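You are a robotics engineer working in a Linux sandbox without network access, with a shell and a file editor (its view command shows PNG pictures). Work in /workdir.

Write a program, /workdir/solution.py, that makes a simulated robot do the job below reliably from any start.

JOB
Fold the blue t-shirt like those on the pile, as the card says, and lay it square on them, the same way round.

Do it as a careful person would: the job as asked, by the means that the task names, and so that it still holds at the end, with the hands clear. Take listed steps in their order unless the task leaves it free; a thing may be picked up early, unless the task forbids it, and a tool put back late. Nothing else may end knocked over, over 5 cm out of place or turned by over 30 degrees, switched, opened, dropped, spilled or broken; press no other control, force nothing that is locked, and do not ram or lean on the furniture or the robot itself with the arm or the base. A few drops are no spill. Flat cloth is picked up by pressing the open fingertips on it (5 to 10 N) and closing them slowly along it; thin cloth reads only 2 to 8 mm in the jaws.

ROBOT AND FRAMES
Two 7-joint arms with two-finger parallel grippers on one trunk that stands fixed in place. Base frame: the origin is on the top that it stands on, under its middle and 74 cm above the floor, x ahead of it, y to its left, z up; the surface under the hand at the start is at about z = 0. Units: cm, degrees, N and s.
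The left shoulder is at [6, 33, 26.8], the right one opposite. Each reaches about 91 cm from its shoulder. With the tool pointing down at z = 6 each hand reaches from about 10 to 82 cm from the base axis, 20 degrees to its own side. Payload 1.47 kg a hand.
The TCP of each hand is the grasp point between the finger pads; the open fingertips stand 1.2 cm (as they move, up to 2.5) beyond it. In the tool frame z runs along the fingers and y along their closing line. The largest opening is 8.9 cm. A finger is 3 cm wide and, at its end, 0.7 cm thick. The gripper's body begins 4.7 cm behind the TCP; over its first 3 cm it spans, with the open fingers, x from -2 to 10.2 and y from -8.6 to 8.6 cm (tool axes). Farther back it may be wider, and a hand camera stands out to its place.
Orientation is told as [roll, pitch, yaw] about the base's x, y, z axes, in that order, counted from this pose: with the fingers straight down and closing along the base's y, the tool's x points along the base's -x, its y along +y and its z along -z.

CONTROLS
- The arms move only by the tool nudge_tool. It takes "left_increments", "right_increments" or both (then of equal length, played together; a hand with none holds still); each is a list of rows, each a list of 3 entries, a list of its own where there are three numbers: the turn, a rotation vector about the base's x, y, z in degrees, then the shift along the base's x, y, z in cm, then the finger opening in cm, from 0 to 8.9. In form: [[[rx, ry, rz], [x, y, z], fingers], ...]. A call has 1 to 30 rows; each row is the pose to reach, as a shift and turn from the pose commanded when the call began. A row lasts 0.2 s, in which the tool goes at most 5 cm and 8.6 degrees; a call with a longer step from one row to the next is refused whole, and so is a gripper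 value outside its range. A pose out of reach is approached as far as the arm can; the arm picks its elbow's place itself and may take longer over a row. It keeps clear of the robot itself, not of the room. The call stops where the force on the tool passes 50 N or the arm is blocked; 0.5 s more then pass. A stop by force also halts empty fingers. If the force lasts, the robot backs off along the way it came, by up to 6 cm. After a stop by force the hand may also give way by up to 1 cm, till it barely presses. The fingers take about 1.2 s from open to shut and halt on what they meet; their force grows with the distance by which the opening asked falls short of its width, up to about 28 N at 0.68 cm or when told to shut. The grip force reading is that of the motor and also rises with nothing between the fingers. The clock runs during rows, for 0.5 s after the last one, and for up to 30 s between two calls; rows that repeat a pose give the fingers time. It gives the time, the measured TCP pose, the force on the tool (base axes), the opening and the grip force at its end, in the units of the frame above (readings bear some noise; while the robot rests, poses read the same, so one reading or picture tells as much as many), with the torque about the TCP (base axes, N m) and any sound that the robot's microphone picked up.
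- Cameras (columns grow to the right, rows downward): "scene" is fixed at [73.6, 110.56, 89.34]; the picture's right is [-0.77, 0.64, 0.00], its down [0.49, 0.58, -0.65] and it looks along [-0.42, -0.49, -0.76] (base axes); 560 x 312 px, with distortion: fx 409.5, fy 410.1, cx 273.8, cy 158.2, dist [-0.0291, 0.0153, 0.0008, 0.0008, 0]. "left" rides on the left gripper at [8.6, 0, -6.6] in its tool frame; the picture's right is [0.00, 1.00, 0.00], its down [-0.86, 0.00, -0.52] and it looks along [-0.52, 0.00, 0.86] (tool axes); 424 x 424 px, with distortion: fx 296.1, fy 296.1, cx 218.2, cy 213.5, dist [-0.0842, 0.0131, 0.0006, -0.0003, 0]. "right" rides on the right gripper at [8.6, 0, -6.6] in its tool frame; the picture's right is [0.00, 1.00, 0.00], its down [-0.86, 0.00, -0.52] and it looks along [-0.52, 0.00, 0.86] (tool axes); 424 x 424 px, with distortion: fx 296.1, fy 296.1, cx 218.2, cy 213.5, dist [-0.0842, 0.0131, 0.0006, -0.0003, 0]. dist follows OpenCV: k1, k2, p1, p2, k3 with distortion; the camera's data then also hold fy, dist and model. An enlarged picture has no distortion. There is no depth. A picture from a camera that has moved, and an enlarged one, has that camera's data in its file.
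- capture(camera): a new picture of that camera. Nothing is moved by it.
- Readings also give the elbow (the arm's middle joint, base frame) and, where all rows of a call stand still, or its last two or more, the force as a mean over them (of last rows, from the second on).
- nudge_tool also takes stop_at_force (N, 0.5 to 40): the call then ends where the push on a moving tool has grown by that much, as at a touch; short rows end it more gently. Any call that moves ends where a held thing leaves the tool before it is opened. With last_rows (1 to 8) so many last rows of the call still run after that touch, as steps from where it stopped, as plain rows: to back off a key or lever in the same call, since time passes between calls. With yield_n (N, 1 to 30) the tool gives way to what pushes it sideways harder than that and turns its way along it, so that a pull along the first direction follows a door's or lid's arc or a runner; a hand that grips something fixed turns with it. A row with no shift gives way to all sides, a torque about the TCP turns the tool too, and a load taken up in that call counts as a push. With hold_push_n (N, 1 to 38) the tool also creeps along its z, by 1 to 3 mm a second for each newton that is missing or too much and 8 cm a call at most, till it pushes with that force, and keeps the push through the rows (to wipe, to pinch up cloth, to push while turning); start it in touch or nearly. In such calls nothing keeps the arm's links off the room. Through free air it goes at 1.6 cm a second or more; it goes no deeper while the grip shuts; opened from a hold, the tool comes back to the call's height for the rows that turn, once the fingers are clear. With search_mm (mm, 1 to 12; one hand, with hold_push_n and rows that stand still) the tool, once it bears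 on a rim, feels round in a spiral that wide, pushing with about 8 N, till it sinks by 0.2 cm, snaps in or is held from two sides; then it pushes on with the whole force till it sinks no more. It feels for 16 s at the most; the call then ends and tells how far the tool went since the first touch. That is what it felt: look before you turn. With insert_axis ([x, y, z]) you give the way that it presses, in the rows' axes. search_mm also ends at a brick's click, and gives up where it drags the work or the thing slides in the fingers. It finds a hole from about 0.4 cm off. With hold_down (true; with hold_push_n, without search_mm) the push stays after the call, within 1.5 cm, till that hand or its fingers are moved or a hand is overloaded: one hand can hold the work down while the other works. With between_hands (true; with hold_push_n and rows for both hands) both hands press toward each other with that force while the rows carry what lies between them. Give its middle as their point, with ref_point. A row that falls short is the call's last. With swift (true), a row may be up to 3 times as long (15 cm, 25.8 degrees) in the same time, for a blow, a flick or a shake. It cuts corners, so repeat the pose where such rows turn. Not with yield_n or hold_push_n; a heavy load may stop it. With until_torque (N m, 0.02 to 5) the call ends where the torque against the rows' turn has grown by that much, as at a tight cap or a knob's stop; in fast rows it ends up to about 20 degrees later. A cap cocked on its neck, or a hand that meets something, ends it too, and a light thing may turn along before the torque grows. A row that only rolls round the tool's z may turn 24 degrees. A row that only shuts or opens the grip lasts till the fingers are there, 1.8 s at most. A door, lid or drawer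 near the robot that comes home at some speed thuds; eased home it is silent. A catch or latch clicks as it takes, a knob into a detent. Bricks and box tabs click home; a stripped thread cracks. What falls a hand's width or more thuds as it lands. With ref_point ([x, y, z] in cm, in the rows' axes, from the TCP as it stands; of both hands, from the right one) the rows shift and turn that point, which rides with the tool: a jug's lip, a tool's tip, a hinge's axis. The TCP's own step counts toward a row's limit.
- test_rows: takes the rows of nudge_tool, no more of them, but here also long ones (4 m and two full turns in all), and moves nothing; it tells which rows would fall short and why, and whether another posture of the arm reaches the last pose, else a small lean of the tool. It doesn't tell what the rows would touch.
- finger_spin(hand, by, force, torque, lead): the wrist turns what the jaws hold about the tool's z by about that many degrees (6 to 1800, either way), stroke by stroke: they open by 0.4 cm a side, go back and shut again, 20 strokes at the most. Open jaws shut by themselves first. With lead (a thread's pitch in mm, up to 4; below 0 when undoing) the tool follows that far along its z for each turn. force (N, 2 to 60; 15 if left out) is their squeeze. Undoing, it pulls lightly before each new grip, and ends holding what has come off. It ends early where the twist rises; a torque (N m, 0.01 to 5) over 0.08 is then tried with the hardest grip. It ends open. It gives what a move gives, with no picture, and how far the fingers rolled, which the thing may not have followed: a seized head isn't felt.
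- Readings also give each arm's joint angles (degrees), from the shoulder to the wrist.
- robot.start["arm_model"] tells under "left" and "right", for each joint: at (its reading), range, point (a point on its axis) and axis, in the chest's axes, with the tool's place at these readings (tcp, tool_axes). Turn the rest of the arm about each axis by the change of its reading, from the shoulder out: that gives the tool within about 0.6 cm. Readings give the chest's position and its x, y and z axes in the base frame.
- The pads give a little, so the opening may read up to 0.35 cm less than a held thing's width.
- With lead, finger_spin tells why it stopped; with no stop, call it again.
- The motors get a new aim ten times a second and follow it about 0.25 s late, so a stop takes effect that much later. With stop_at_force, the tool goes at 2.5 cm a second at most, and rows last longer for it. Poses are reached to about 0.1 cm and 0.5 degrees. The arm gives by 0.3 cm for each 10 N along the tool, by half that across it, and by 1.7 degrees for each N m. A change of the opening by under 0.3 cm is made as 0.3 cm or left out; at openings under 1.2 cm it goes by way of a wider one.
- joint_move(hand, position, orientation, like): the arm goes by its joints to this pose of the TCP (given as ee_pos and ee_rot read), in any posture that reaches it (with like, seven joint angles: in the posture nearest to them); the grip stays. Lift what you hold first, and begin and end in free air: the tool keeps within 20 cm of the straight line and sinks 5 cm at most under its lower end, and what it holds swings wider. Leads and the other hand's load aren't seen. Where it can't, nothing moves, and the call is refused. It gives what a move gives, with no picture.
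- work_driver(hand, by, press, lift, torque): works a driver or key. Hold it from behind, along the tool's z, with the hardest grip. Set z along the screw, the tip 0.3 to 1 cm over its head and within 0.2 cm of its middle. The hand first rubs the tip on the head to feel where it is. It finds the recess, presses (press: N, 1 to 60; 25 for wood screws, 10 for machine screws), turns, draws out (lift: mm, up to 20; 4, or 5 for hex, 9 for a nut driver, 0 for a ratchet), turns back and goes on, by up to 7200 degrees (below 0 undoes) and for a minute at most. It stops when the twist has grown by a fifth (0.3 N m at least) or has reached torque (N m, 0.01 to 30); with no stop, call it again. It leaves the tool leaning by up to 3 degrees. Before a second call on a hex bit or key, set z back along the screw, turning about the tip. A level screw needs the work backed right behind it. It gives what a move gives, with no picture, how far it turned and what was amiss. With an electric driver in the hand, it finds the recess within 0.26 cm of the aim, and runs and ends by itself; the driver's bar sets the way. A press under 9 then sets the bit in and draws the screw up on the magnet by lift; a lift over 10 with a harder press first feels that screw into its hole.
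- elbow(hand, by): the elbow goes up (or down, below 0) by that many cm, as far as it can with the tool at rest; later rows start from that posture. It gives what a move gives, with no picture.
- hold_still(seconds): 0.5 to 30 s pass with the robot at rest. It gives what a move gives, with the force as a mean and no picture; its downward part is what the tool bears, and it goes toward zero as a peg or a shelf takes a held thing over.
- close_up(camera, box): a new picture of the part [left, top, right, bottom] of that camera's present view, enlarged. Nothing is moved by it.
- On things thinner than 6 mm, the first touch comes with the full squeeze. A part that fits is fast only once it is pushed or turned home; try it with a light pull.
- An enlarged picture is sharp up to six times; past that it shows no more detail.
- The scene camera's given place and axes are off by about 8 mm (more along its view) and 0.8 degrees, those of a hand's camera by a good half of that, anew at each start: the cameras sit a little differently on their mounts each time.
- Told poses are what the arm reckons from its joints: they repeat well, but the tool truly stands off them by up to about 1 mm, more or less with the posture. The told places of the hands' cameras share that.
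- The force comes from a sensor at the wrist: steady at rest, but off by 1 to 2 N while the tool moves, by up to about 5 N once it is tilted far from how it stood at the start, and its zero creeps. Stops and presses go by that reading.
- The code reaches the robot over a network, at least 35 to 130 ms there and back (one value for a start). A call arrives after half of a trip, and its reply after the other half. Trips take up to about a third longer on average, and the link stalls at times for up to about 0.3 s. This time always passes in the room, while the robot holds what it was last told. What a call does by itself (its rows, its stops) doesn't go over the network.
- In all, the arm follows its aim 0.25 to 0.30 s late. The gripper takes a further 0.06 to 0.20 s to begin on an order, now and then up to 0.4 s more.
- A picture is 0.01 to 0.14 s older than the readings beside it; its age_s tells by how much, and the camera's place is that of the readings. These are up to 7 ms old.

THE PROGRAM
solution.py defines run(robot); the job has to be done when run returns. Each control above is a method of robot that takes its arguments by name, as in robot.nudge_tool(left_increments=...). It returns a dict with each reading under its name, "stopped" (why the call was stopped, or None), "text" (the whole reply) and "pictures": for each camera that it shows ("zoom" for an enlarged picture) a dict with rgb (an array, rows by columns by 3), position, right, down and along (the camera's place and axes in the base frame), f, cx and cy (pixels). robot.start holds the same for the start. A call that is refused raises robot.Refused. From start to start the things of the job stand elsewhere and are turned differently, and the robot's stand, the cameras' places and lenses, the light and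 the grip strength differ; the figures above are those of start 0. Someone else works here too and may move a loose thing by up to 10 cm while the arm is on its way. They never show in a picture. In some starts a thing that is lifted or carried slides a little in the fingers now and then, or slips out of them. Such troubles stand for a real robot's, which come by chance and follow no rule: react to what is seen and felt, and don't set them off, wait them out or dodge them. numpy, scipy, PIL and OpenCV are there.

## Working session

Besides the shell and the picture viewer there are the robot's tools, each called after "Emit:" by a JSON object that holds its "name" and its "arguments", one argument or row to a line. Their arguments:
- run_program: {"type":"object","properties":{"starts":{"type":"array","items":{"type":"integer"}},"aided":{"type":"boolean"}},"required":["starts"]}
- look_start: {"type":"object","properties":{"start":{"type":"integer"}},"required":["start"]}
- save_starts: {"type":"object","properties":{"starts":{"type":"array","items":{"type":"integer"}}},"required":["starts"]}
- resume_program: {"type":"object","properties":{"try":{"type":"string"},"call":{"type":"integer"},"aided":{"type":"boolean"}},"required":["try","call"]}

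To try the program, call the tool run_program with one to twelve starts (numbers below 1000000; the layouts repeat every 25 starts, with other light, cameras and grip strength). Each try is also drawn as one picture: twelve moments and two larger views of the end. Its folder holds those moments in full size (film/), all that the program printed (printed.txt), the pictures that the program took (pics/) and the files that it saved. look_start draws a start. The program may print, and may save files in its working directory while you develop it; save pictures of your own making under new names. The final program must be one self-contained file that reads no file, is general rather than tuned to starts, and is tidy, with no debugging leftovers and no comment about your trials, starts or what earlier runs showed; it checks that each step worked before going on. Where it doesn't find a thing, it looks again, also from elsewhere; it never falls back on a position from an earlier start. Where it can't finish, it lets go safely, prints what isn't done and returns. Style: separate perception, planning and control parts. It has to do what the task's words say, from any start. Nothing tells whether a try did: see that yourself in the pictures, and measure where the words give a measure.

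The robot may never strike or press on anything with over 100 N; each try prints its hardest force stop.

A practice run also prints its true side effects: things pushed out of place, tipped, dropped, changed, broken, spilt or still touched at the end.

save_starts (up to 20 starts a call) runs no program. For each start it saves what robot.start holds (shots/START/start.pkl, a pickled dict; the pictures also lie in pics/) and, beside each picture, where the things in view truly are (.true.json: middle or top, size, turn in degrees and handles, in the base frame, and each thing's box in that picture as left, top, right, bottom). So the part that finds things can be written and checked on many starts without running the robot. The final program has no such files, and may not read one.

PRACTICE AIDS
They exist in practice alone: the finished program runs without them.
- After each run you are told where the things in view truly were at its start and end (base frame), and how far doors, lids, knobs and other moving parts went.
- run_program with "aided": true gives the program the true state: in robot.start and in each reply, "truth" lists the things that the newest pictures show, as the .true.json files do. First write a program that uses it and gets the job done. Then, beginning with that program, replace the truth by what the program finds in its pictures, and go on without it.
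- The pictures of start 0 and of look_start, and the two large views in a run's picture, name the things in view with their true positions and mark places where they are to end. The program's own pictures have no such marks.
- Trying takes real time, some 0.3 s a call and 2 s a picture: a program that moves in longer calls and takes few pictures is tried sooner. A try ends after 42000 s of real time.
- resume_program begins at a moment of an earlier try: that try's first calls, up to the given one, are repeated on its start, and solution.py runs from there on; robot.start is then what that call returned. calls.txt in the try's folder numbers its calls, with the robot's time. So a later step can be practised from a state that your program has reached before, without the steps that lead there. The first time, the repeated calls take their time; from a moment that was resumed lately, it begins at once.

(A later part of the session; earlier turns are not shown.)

View /workdir/v/a.png

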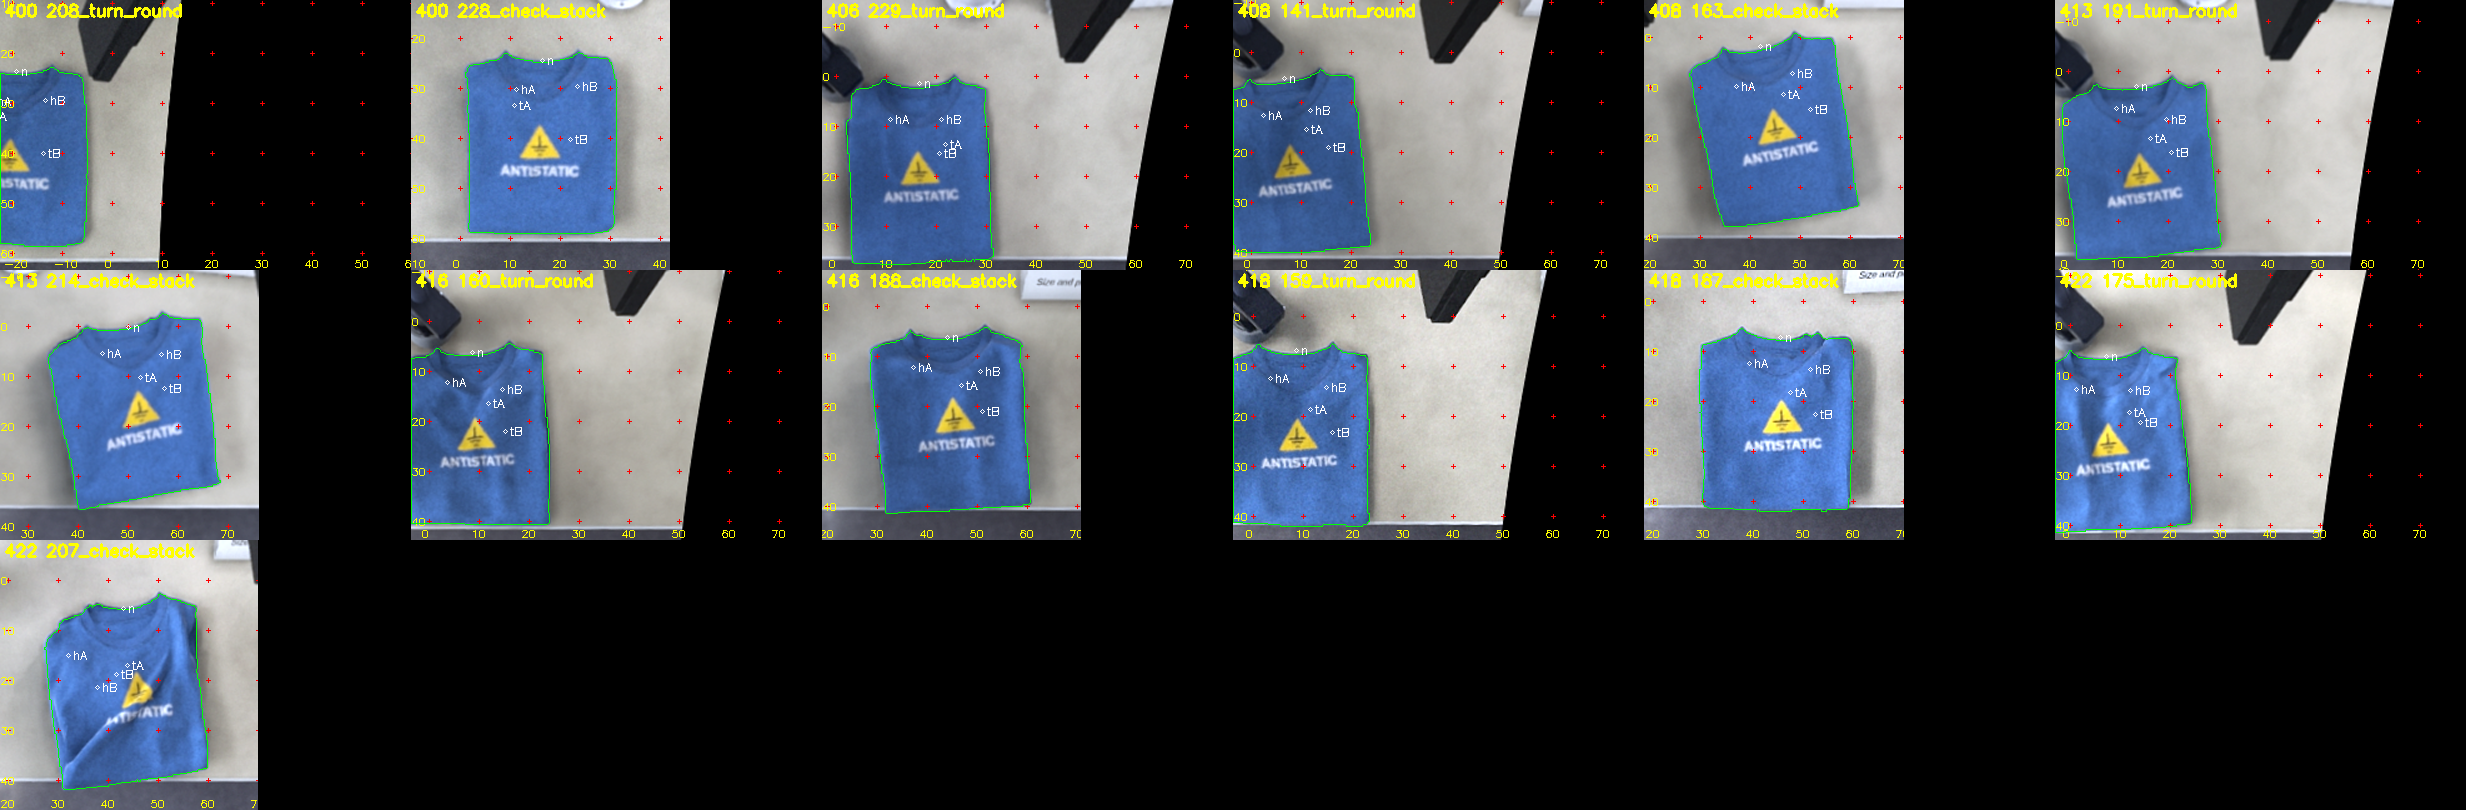

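```bash
cd /workdir; wc -l src/*.py; cat src/a_base.py; cat src/c_plan.py; cat src/d_control.py
```

```text
  266 src/a_base.py
  286 src/b_sight.py
  342 src/c_plan.py
  176 src/d_control.py
  546 src/e_job.py
 1616 total
from contextlib import suppress

import cv2
import numpy as np
from scipy import ndimage, optimize
from scipy.spatial.transform import Rotation

HANDS = ("left", "right")
UP = np.array([0.0, 0.0, 1.0])
PILE_TOP = 3.9
PILE_HALF = np.array([18.3, 14.3])
PRINT_ON_PILE = np.array([2.1, -0.3])

# The open shirt: x across it from its middle line, y from the collar to the hem.
SHOULDER = np.array([13.7, 3.1])
SLEEVE_TIP = np.array([36.7, 15.0])
HEM_CORNER = np.array([23.7, 67.5])
SHOULDER_LINE = np.array([[0, 1.8], [4.0, 1.4], [7.7, 0.0], [10.0, 1.8], SHOULDER, [22.0, 5.9], SLEEVE_TIP])
PRINT_DEPTH = 19.0
SHOULDER_GRIP = np.array([15.0, 5.6])
FOLD_HALF = 14.2
FOLD_GRIP = 15.2
CORNER_OVERREACH = 6.5
STRIP_WIDTH = 27.3
FOLD_LENGTH = 35.2
FOLD_LOSS = 7.5
FOLDED_SIZE = np.array([36.0, 29.0])

WIDE = 8.9
ATTEMPTS = 12
TIME_LIMIT = 2000.0
BED_LENGTH = 84.0
LOADING_GAP = 35.5
MAST_ROOM = 13.5
ARM_REACH = 80.0
TAIL_DRAG = np.array([3.0, -30.0])
DRAPE_INSET = 34.0

# How much of a draped shirt has to lie in folds for its lowest part to stay on the table, by how it is held.
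SLACK = {"anyhow": 32, "sleeves": 37, "diagonal": 29, "hem": 46, "bunched": 12}


class Trouble(Exception):
    """A step did not work."""


class TimeUp(Exception):
    """The job has taken too long to try again."""


def unit(v):
    v = np.asarray(v, float)
    return v / (np.linalg.norm(v) + 1e-9)


def distance(a, b):
    return float(np.linalg.norm(np.asarray(a) - b))


def excess(amount):
    return max(0.0, float(amount))


def heading(degrees):
    return np.array([np.cos(np.radians(degrees)), np.sin(np.radians(degrees))])


def bearing(v):
    return float(np.degrees(np.arctan2(v[1], v[0])))


def wrap(degrees, period=360.0):
    return (degrees + period / 2) % period - period / 2


def at(xy, z):
    return np.array([xy[0], xy[1], z], float)


def spin(degrees):
    return Rotation.from_euler("z", degrees, degrees=True)


class Placement:
    """A place and a turn in the table's plane."""

    def __init__(self, origin, angle):
        self.origin = np.asarray(origin, float)
        self.angle = float(angle)
        self.axes = np.array([heading(angle), heading(angle + 90)])

    def outer(self, points):
        return np.asarray(points, float) @ self.axes + self.origin

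    def inner(self, points):
        return (np.asarray(points, float) - self.origin) @ self.axes.T

    def turned(self, degrees):
        return Placement(self.origin, self.angle + degrees)

    def toward(self, goal, share):
        return Placement(self.origin + share * (goal.origin - self.origin),
                         self.angle + share * wrap(goal.angle - self.angle))


# ---------------------------------------------------------------- perception

def balanced(rgb):
    """The picture without its colour cast, so that the pale table top comes out grey."""
    light = rgb.sum(-1)
    pale = np.median(rgb[light >= np.percentile(light, 70)], axis=0) + 1
    return np.ascontiguousarray(rgb * pale.mean() / pale)


class Picture:
    """A camera picture with its geometry, turned into the working frame.

    The bias is how far the camera sees things shifted, toward the picture's top and left."""

    def __init__(self, data, to_frame, bias=(0.0, 0.0)):
        self.rgb = balanced(np.asarray(data["rgb"], np.float32))
        self.position = to_frame.apply(np.array(data["position"], float))
        self.axes = to_frame.apply(np.array([data["right"], data["down"], data["along"]], float))
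        self.position -= spin(bearing(self.axes[0]) + 90).apply(at(bias, 0))
        self.focal = np.array([data["f"], data.get("fy", data["f"])], float)
        self.centre = np.array([data["cx"], data["cy"]], float)
        self.dist = np.array(data.get("dist", np.zeros(5)), float)

    def project(self, points):
        seen = (np.asarray(points, float) - self.position) @ self.axes.T
        depth = np.maximum(seen[..., 2], 1e-3)
        x, y = seen[..., 0] / depth, seen[..., 1] / depth
        r2 = np.minimum(x * x + y * y, 2.0)
        k1, k2, p1, p2, k3 = self.dist
        gain = 1 + r2 * (k1 + r2 * (k2 + r2 * k3))
        bent = np.stack([x * gain + 2 * p1 * x * y + p2 * (r2 + 2 * x * x),
                         y * gain + p1 * (r2 + 2 * y * y) + 2 * p2 * x * y], -1)
        return np.where((r2 < 2.0)[..., None], bent * self.focal + self.centre, -1e4)

    def colours(self, points):
        """Colours at a grid of points; black where the picture does not show them."""
        pixels = self.project(points).astype(np.float32)
        return cv2.remap(self.rgb, pixels[..., 0], pixels[..., 1], cv2.INTER_LINEAR)


def lattice(x_range, y_range, step):
    xs, ys = np.arange(*x_range, step), np.arange(*y_range, step)
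    return np.stack(np.meshgrid(xs, ys, indexing="ij"), -1)


def raised(xy, z):
    return np.concatenate([xy, np.broadcast_to(z, xy.shape[:-1])[..., None]], -1)


def blueness(rgb):
    return (rgb[..., 2] - rgb[..., 0]) / (rgb[..., 2] + rgb[..., 0] + 12.0)


def is_blue(rgb):
    return blueness(rgb) > 0.215


def is_yellow(rgb):
    return (blueness(rgb) < -0.25) & (rgb[..., 1] > 0.65 * rgb[..., 0])


def is_printed(rgb, cloth):
    """Where the colours are paler than those of the plain cloth."""
    plain = np.median(rgb[cloth], axis=0)
    return (blueness(rgb) < 0.68 * blueness(plain)) & (rgb[..., 0] > 1.15 * plain[0])


def robust_line(t, values, tolerance=0.4, steepest=0.3):
    """Slope, offset and inlier count of the line that most of the samples lie on."""
    t, values = np.asarray(t, float), np.asarray(values, float)
    if len(t) < 8:
        return 0.0, 0.0, 0
    picks = np.linspace(0, len(t) - 1, min(len(t), 16)).astype(int)
    best = np.zeros(len(t), bool)
    for i in picks:
        for j in picks[picks > i]:
            slope = (values[j] - values[i]) / (t[j] - t[i] + 1e-9)
            near = abs(values - values[i] - slope * (t - t[i])) < tolerance
            if abs(slope) < steepest and near.sum() > best.sum():
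                best = near
    if best.sum() < 4:
        return 0.0, 0.0, 0
    slope, offset = np.polyfit(t[best], values[best], 1)
    return slope, offset, int(best.sum())


def find_prints(rgb, xy, step):
    """Chest prints in a top view: origin on the yellow sign, x toward the lettering under it."""
    blue = is_blue(rgb)
    labels, count = ndimage.label(ndimage.binary_closing(is_yellow(rgb), iterations=2))
    prints = []
    for index in range(1, count + 1):
        sign = labels == index
        if not 12 < sign.sum() * step ** 2 < 45:
            continue
        middle = xy[sign].mean(0)
        radii = np.linalg.norm(xy - middle, axis=-1)
        ring = (radii > 5) & (radii < 10)
        if blue[ring].mean() < 0.6:
            continue
        letters = xy[is_printed(rgb, ring & blue) & (radii < 10.5) & ~ndimage.binary_dilation(sign, iterations=3)]
        lines = [(abs(Placement(middle, angle).inner(letters) - [4.7, 0]) < [2.0, 9.0]).all(1)
                 for angle in range(0, 360, 5)]
        letters = letters[max(lines, key=np.sum)]
        if len(letters) * step ** 2 < 8:
            continue
        normal = np.linalg.eigh(np.cov(letters.T))[1][:, 0]
        prints.append(Placement(middle, bearing(normal * np.sign(normal @ (letters.mean(0) - middle)))))
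    return prints


def side_of(picture, frame, outward, span, reach, height):
    """Turn and distance of a straight side of something blue, going outward from the frame's origin."""
    side = frame.turned(outward)
    grid = lattice(reach, span, 0.15)
    rgb = picture.colours(raised(side.outer(grid), height))
    bare = ~is_blue(rgb)
    first = bare.argmax(0)
    good = bare.any(0) & (first > 0)
    slope, offset, count = robust_line(grid[0, good, 1], grid[first[good], 0, 0], 0.3)
    return -np.degrees(np.arctan(slope)), offset, count / grid.shape[1]


def find_pile(picture, near=None):
    """The top shirt of the pile: origin in its middle, x from the collar to the fold."""
    xy = lattice((-20, 110), (-70, 110), 0.3) if near is None else near + lattice((-30, 30), (-50, 50), 0.3)
    for mark in sorted(find_prints(picture.colours(raised(xy, PILE_TOP)), xy, 0.3), key=lambda m: -m.origin[1]):
        rough = Placement(mark.outer(-PRINT_ON_PILE), mark.angle)
        sides = [side_of(picture, rough, 90, (-14, 10), (10, 19), PILE_TOP),
                 side_of(picture, rough, -90, (-10, 14), (10, 19), PILE_TOP),
                 side_of(picture, rough, 0, (-11, 11), (13, 22), PILE_TOP)]
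        turns = [turn for turn, _, share in sides if share > 0.5]
        if len(turns) >= 2:
            mark = Placement(mark.origin, mark.angle + np.mean(turns))
            return Placement(mark.outer(-PRINT_ON_PILE), mark.angle)
    return None


def find_edge(picture, frame, reach, span):
    """Where the pale table top ends in the frame's x direction: origin on that edge, x pointing off the table."""
    grid = lattice(reach, span, 0.25)
    rgb = picture.colours(raised(frame.outer(grid), 0.0))
    shown = ndimage.binary_erosion(rgb.sum(-1) > 0, iterations=9, border_value=1)
    rgb = cv2.GaussianBlur(rgb, (0, 0), 1.0)
    light = rgb.sum(-1)
    usable = shown[4:-4] & (blueness(rgb[:-8]) < 0.14) & (blueness(rgb[8:]) < 0.28)
    drop = np.where(usable, (light[:-8] - light[8:]) / (light[:-8] + light[8:] + 1), 0) > 0.18
    steep = np.where(drop & (np.cumsum(np.cumsum(drop, 0) > 0, 0) < 10), light[3:-5] - light[5:-3], 0)
    good = steep.max(0) > 0
    slope, offset, count = robust_line(grid[0, good, 1], grid[steep.argmax(0)[good] + 4, 0, 0])
    if count < 50:
        return None
    return Placement(frame.outer([offset, 0]), frame.angle - np.degrees(np.arctan(slope)))


def free_run(picture, frame, reach):
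    """How far the bare table top is seen to go on in the frame's x direction."""
    grid = lattice(reach, (-10, 10), 0.5)
    light = np.median(picture.colours(raised(frame.outer(grid), 0.0)).sum(-1), axis=1)
    beyond = np.append(light[:-1] < 0.78 * light[:4].mean(), True)
    return grid[beyond.argmax(), 0, 0]


# ------------------------------------------------------------------ planning

class Aim:
    """Where a hand's shut fingertips go. Yaw is the side that its camera stands out to;
    lean points to where the wrist stands and is as long as the tilt in degrees."""

    FIELDS = ("tip", "yaw", "opening", "lean")

    def __init__(self, tip=None, yaw=None, opening=None, lean=None):
        self.tip = None if tip is None else np.asarray(tip, float)
        self.lean = None if lean is None else np.zeros(2) + lean
        self.yaw, self.opening = yaw, opening

    def after(self, last):
        return Aim(*[getattr(last if getattr(self, name) is None else self, name) for name in self.FIELDS])

    def toward(self, other, share):
        return Aim(*[(1 - share) * getattr(self, name) + share * getattr(other, name) for name in self.FIELDS])


def both(left, right, **pace):
    return {"left": left, "right": right, **pace}


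def other(hand):
    return HANDS[1 - HANDS.index(hand)]


class Site:
    """The table, with x toward its front edge and y along that edge toward the pile and on to the table's end."""

    def __init__(self, edge, end, pile, shoulders):
        self.edge, self.end = edge, end
        self.home = self.pile = pile
        self.shoulders = {hand: shoulders[hand][:2] for hand in HANDS}
        self.mast = -0.25 * (self.shoulders["left"] + self.shoulders["right"])
        self.feet = np.array([self.mast, *self.shoulders.values()])
        self.bed = self.plan_bed()
        self.clearing = self.plan_clearing()
        self.stand = self.plan_stand()
        self.parking = self.plan_parking()

    def crowding(self, hand, xy):
        """By how much a hand there lacks room from the robot itself."""
        limits = ((self.shoulders[hand], 21.0), (self.shoulders[other(hand)], 15.0), (self.mast, MAST_ROOM))
        return sum(excess(limit - distance(xy, centre)) for centre, limit in limits)

    def room(self, points):
        """How near the robot's feet come to those points."""
        return np.linalg.norm(np.reshape(points, (-1, 1, 2)) - self.feet, axis=-1).min()

    def rubbing(self, line):
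        return excess(7.0 - self.room(along(line)))

    def plan_bed(self):
        """Where the open shirt lies: along the table's edge, the collar away from the pile."""
        def cost(bed):
            spots = (("right", (-13, 6)), ("right", (12, 0)), ("left", (-13, 65)), ("left", (-12.5, 4)))
            rubbing = self.rubbing(bed.outer([[-FOLD_HALF - 1, 2], [-FOLD_HALF - 1, HEM_CORNER[1]]]))
            return (3 * sum(self.crowding(hand, bed.outer(spot)) for hand, spot in spots) + 12 * rubbing
                    + 2.5 * bed.origin[0] + 0.1 * abs(bed.origin[1] + BED_LENGTH - self.home.origin[1]))

        return min((Placement([self.edge - inset, y], 0) for inset in np.arange(23.5, 26.1, 0.5)
                    for y in np.arange(min(12.0, self.end - BED_LENGTH - 3), -30, -0.5)), key=cost)

    def plan_parking(self):
        """Where the pile waits while the shirt needs the room."""
        clear = self.bed.origin[1] + BED_LENGTH
        if self.home.origin[1] > clear + 1:
            return self.home
        lane = max(self.home.origin[0] + 0.7, self.loading(self.stand).origin[0])
        return Placement([lane, min(clear + 3.5, self.end - 3)], 0)

    def plan_clearing(self):
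        """Where the shirt is lifted by the right hand and its tail is within the left one's reach."""
        def cost(spot):
            return (self.crowding("left", spot - [10, 0]) + self.crowding("right", spot + TAIL_DRAG)
                    + excess(distance(spot, self.shoulders["right"]) - 66) + excess(spot[1] - self.bed.origin[1] - 48)
                    + 0.1 * abs(spot[1] - self.bed.origin[1] - 37))

        return min((np.array([self.edge - 20, y]) for y in range(-10, 60)), key=cost)

    def plan_stand(self):
        """Where the folded shirt lies ready, so that both hands can draw it onto the pile beside it."""
        def cost(stand):
            pile = self.loading(stand)
            stretch = excess(distance(pile.outer([15.5, 12]), self.shoulders["right"]) - 76)
            rubbing = (self.rubbing(stand.outer([[-18, 8], [-18, -8], [-15, -14.5], [18, -14.5]]))
                       + self.rubbing(pile.outer([[-19.5, -14], [-19.5, 30]])))
            crowding = (self.crowding("right", stand.outer([3, -4])) + self.crowding("left", stand.outer([-9, 12]))
                        + self.crowding("left", pile.outer([-7, 12])))
            shift = pile.origin - self.home.origin
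            return (stretch + 4 * (rubbing + crowding + excess(0.7 - shift[0])) + 0.5 * excess(shift[0] - 2)
                    + 0.1 * abs(shift[1]) + 0.15 * abs(pile.angle - self.home.angle))

        return min((Placement([self.edge - inset, y], angle) for inset in np.arange(18.5, 25)
< truncated lines 372-497 >
...(shirt.collar, -90, FOLD_GRIP)]))


def turning_over(shirt, spots, folds):
    """Arcs that take the held spots of the shirt over its outer fold line."""
    path = []
    for angle in (50, 90, 130, 180):
        station = {"speed": 15.0, "rows": 3}
        for hand, (across, down) in spots.items():
            flap = (across - folds[hand] - 0.8) * heading(angle)
            station[hand] = Aim(at(shirt.outer([folds[hand] + 0.8 + flap[0], down]), max(2.2, 0.9 * flap[1] + 0.7)))
        path.append(station)
    return path


def rolling_over(shirt, spot, tip):
    """A low arc that takes the sleeve, held at that spot short of its tip, over the outer fold line."""
    across, down = spot
    end = 0.8 * (tip - across) - 5.4
    return [{"right": Aim(at(shirt.outer([across + share * (end - across), down]), height)), "speed": 13.0}
            for share, height in ((0.08, 6), (0.4, 10), (0.72, 9), (0.94, 5.5), (1.0, 3))]


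def turning_path(site, start, goal):
    """Places on the folded shirt's way, with its turn made clear of the robot's feet and the table's edge."""
    def cost(spot):
        return (excess(31 - site.room(spot)) + 0.5 * excess(spot[0] - site.edge + 23)
                + 0.1 * (distance(start.origin, spot) + distance(spot, goal.origin)))

    spot = min(goal.origin + lattice((-8, 1), (0, 40), 1.0).reshape(-1, 2), key=cost)
    if abs(wrap(goal.angle - start.angle)) < 20:
        return [start, start.toward(goal, 1.0)]
    turning = [Placement(spot, start.toward(goal, share).angle) for share in (0.05, 0.35, 0.7, 1.04)]
    return [start, *turning, Placement(goal.origin, turning[-1].angle)]


def next_push(site):
    """The side of the pile to push on, as the way from its middle to that side, and how far to move it."""
    pile = site.pile
    shift = pile.inner(site.home.origin)
    axis = int(abs(shift[1]) > min(3.0, abs(shift[0])))
    shift[1 - axis] = np.clip(shift[1 - axis], -0.15 * abs(shift[axis]), 0.15 * abs(shift[axis]))
    side = -np.sign(shift[axis]) * PILE_HALF[axis] * pile.axes[axis]
    shift = shift @ pile.axes
    if site.rubbing(pile.outer(-PILE_HALF) + np.array([[0, 0], shift])):
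        shift[0] = max(shift[0], 0.0)
    return side, shift


def shoulder_spots(site, strip):
    """Where the hands take the strip by its shoulders: as near its sides as the robot's mast allows."""
    def spot(across):
        return np.array([across, 1.9 - strip.outline.extent(strip, -90, across)])

    inner, outer = strip.sides([7])[0] - [1.9, 1.6]
    shift = min(np.arange(0, 2.6, 0.25),
                key=lambda shift: excess(MAST_ROOM - distance(strip.outer(spot(shift - inner)), site.mast)))
    return both(spot(shift - inner), spot(outer))


def folding_line(site, strip, middle, travel):
    """Where the lifted shoulders are drawn back to, so that the hands can carry them all the way over."""
    def cost(line):
        inner, outer = line.outer([[-FOLD_HALF, 0], [FOLD_HALF, 0]])
        left, right = site.shoulders["left"], site.shoulders["right"]
        onward = travel * line.axes[1]
        crowding = (excess(7.5 - distance(inner, site.mast)) + excess(14 - distance(inner, right))
                    + excess(16 - distance(outer, right)))
        strain = excess(distance(outer + onward, right) - 74) + excess(20.5 - distance(inner + onward, left))
        return 4 * crowding + strain + 0.3 * abs(line.origin - middle).sum()

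    origins = [middle + [x, y] @ strip.axes for x in range(0, 6) for y in range(-32, 0)]
    return min((Placement(origin, bearing(strip.hem - origin) - 90) for origin in origins), key=cost)


def two_handed(frame, spots, height, lean, speed):
    """Both hands at their spots in that frame, leaning along its y."""
    return {**{hand: Aim(at(frame.outer(spot), height), frame.angle, lean=lean * frame.axes[1])
               for hand, spot in spots.items()}, "speed": speed}


def drawing_back(start, line, spots):
    """The shoulders are raised, drawn taut and taken back to the folding line."""
    taut = {hand: spot * [1.03, 1] for hand, spot in spots.items()}
    return [two_handed(start, taut, 5, 10, 12), two_handed(start.toward(line, 0.1), taut, 15, 45, 12),
            two_handed(line, taut, 17, 45, 12)]


def carrying_over(site, line, spots, travel):
    """The shoulders go over to the hem, so high that the half that lies on the table is not dragged along."""
    def held(gone, height, lean, speed):
        turned = {hand: spot * [1, 1 - 2 * gone / travel] + [0, gone] for hand, spot in spots.items()}
        return two_handed(line, turned, height, lean, speed)

    landing = 25 if line.inner(site.shoulders["left"])[1] < travel else 8
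    return [held(12, 17, 65, 18), held(travel - 26, 17.5, 35, 18), held(travel - 8.5, 18.5, landing, 18), {"rows": 2},
            held(travel - 2.5, 10, landing, 12), held(travel, 2, landing, 12)]


def stroking_collar(parcel, height):
    """Two fingertips side by side brush from the chest out over the collar."""
    def aim(beyond, z):
        return {"left": Aim(at(parcel.outer(parcel.mark.origin - [beyond, 0]), z), parcel.angle + 180, 6.5, 0)}

    return [aim(5, 12), aim(5, 5), *[{**aim(beyond, height), "speed": 9.0} for beyond in (8, 20)], aim(21, 12)]


def towing(parcel, pile, spots):
    """The held side is raised so high that little of the shirt rubs on the pile, and is laid on the pile's far side.

    The goal allows for how the cloth shifts as the fingers let go."""
    goal = Placement(pile.outer([-0.6, -0.8]), pile.angle - 2.0)

    def short_of_goal(back):
        return Placement(goal.outer([0, -back]), goal.angle)

    places = ((parcel, 8), (parcel.toward(goal, 0.25), 17), (parcel.toward(goal, 0.55), 19),
              (short_of_goal(5.8), 18), (short_of_goal(1.8), 11), (goal, PILE_TOP + 2.2))
    return [two_handed(frame, spots, height, 8, 13) for frame, height in places]


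# ------------------------------------------------------------------- control

class Arms:
    """Both arms, moved by their fingertips in the working frame."""

    FINGER = 2.5
    HAND_LENGTH = 27.2
    WRIST_OFFSET = 7.6
    WRIST_RANGE = (19.0, 62.5)

    def __init__(self, robot):
        self.robot = robot
        self.state = robot.start
        self.model = robot.start["arm_model"]
        self.aims = {}
        self.camera_bias = {}
        self.set_frame(0.0)

    def set_frame(self, angle):
        for aim in self.aims.values():
            aim.tip = spin(self.angle - angle).apply(aim.tip)
            aim.lean = spin(self.angle - angle).apply(at(aim.lean, 0))[:2]
            aim.yaw += self.angle - angle
        self.angle = angle
        self.to_base = spin(angle)
        chest = np.array(self.state["chest position"])
        self.shoulders = {hand: spin(-angle).apply(chest + self.model[hand]["point"][0]) for hand in HANDS}

    def call(self, name, **arguments):
        try:
            reply = getattr(self.robot, name)(**arguments)
        except self.robot.Refused as refusal:
            raise Trouble(f"{name} was refused: {refusal}")
        if "left_ee_pos" in reply:
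            self.state = reply
        return reply

    def picture(self, camera):
        data = self.call("capture", camera=camera)["pictures"][camera]
        return Picture(data, self.to_base.inv(), self.camera_bias.get(camera, (0.0, 0.0)))

    def measured(self, hand):
        return (np.array(self.state[hand + "_ee_pos"], float),
                Rotation.from_euler("xyz", self.state[hand + "_ee_rot"], degrees=True))

    def tip(self, hand):
        position, turn = self.measured(hand)
        return self.to_base.inv().apply(position - self.FINGER * turn.apply(UP))

    def holds(self, hand, thickness=0.09):
        return self.aims[hand].opening == 0 and self.state[hand + "_opening"] > thickness

    def holding(self):
        return [hand for hand in HANDS if self.holds(hand)]

    def contorted(self, hand):
        angles = self.state[hand + "_joint angles"]
        return max(abs(angles[2]), abs(angles[4])) > 25

    def azimuth(self, hand, xy):
        return bearing(self.to_base.apply(at(xy, 0) - self.shoulders[hand])) - self.angle

    def leaning(self, hand, aim):
        """The hand's turn: as asked, but leaning as far as the arm's reach and the trunk demand."""
        turn = Rotation.from_rotvec(np.cross(UP, at(aim.lean, 0)), degrees=True) * spin(aim.yaw + 180)
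        ahead = at(heading(-self.angle), 0)
        own_side = self.to_base.apply(aim.tip)[1] * (1 if hand == "left" else -1)
        lacking = np.interp(own_side, (-3, 4), (15, 7)) - (aim.tip + self.HAND_LENGTH * turn.apply(UP)) @ ahead
        crowding = np.clip(lacking / self.HAND_LENGTH, 0, 0.7)
        turn = Rotation.from_rotvec(np.cross(UP, ahead) * np.arcsin(crowding)) * turn
        offset = aim.tip - self.shoulders[hand]
        hinge = np.cross(unit(at(offset, 0)), UP)
        angles = np.radians(np.arange(-40, 110, 0.5))
        backs = Rotation.from_rotvec(angles[:, None] * hinge).apply(turn.apply(UP))
        wrists = offset + self.HAND_LENGTH * backs + self.WRIST_OFFSET * np.cross(hinge, backs)
        stretch = np.linalg.norm(wrists, axis=1)
        excess = np.maximum(0, np.maximum(self.WRIST_RANGE[0] - stretch, stretch - self.WRIST_RANGE[1]))
        excess += np.maximum(0, 12.0 - wrists @ unit(at(offset, 0)))
        return Rotation.from_rotvec(angles[np.argmin(excess + 5.0 * abs(angles))] * hinge) * turn

    def levelled(self, hand, aim):
        """The aim, turned as little as it takes for both fingertips of a leaning hand to touch."""
        def cost(yaw):
            tilt = abs(self.leaning(hand, Aim(yaw=yaw, lean=0).after(aim)).apply([0, 1, 0])[2])
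            return 1000 * max(0.0, tilt - 0.1) + abs(yaw - aim.yaw)

        return Aim(yaw=min(aim.yaw + np.arange(-90, 91, 10), key=cost)).after(aim)

    def pose(self, hand, aim):
        turn = self.to_base * self.leaning(hand, aim)
        return self.to_base.apply(aim.tip) + self.FINGER * turn.apply(UP), turn

    def swing(self, hand, aim):
        """Take an empty hand there by its joints, elbow up and wrist in the middle of its range."""
        position, turn = self.pose(hand, aim)
        sense = np.sign(self.model[hand]["axis"][0][2])
        azimuth = self.azimuth(hand, aim.tip)
        like = [sense * (azimuth + self.angle), -15, 0, 90, 0, 80, sense * wrap(azimuth - aim.yaw)]
        self.call("joint_move", hand=hand, position=position.tolist(),
                  orientation=turn.as_euler("xyz", degrees=True).tolist(), like=[float(q) for q in like])
        self.aims[hand] = aim

    def relax(self, hand, aim):
        """Bring the arm into its usual posture at that aim, if it finds a way there."""
        with suppress(Trouble):
            self.swing(hand, aim)

    def leg(self, starts, goals, speed, least_rows):
        """Position, turn and aim of each hand, row by row from the starts to the goals."""
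        longest = max(np.linalg.norm(goals[hand].tip - starts[hand].tip) for hand in goals)
        count = max(least_rows, int(np.ceil(longest / (0.2 * speed))))

        def poses(share):
            aims = {hand: starts[hand].toward(goals[hand], share) for hand in goals}
            return {hand: (*self.pose(hand, aim), aim) for hand, aim in aims.items()}

        rows, last = [], poses(0.0)
        for index in range(1, count + 1):
            following = poses(index / count)
            turns = {hand: (following[hand][1] * last[hand][1].inv()).as_rotvec() for hand in goals}
            parts = int(np.ceil(max(max(np.linalg.norm(following[hand][0] - last[hand][0]) / 4.8,
                                        np.degrees(np.linalg.norm(turns[hand])) / 8.0, 0.1) for hand in goals)))
            for share in np.arange(1, parts + 1) / parts:
                rows.append({hand: ((1 - share) * last[hand][0] + share * following[hand][0],
                                    Rotation.from_rotvec(share * turns[hand]) * last[hand][1],
                                    following[hand][2]) for hand in goals})
            last = following
        return rows

    def move(self, *stations, **options):
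        """Go through the stations: dicts of an Aim for each hand that moves, with speed (cm/s) or rows.

        Gives the reason if the hands do not get to the last one."""
        hands = [hand for hand in HANDS if any(hand in station for station in stations)]
        aims, rows = {hand: self.aims[hand] for hand in hands}, []
        for station in stations:
            goals = {hand: station.get(hand, Aim()).after(aims[hand]) for hand in hands}
            rows += self.leg(aims, goals, station.get("speed", 22.0), station.get("rows", 1))
            aims = goals
        origins = {hand: self.measured(hand) for hand in hands}
        stopped = None
        while rows and not stopped:
            rows = self.lead_in(origins, rows[0]) + rows
            batch, rows = rows[:30], rows[30:]
            increments = {hand + "_increments": [
                [(row[hand][1] * origins[hand][1].inv()).as_rotvec(degrees=True).tolist(),
                 (row[hand][0] - origins[hand][0]).tolist(), float(np.clip(row[hand][2].opening, 0, WIDE))]
                for row in batch] for hand in hands}
            stopped = self.call("nudge_tool", **increments, **options)["stopped"]
            for hand in hands:
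                on_track = distance(self.measured(hand)[0], batch[-1][hand][0]) < 0.8
                origins[hand] = batch[-1][hand][:2] if on_track else self.measured(hand)
                if stopped:
                    aims[hand] = Aim(opening=aims[hand].opening).after(self.reached(hand, batch))
        misses = {hand: distance(self.tip(hand), aims[hand].tip) for hand in hands}
        for hand, miss in misses.items():
            self.aims[hand] = Aim(self.tip(hand)).after(aims[hand]) if stopped or miss > 1.5 else aims[hand]
        return stopped or ("a hand does not get there" if max(misses.values()) > 4 else None)

    def reached(self, hand, rows):
        """The aim of the row at which the hand stands."""
        position, turn = self.measured(hand)
        return min((row[hand] for row in rows),
                   key=lambda pose: distance(pose[0], position) + 20 * (pose[1] * turn.inv()).magnitude())[2]

    @staticmethod
    def lead_in(origins, row):
        """Rows that bridge the gap if the hands stand too far from the first row."""
        turns = {hand: (row[hand][1] * turn.inv()).as_rotvec() for hand, (_, turn) in origins.items()}
        parts = int(np.ceil(max(max(np.linalg.norm(row[hand][0] - origins[hand][0]) / 4.98,
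                                    np.degrees(np.linalg.norm(turns[hand])) / 8.55) for hand in origins)))
        return [{hand: (position + (row[hand][0] - position) * index / parts,
                        Rotation.from_rotvec(turns[hand] * index / parts) * turn, row[hand][2])
                 for hand, (position, turn) in origins.items()} for index in range(1, parts)]
```

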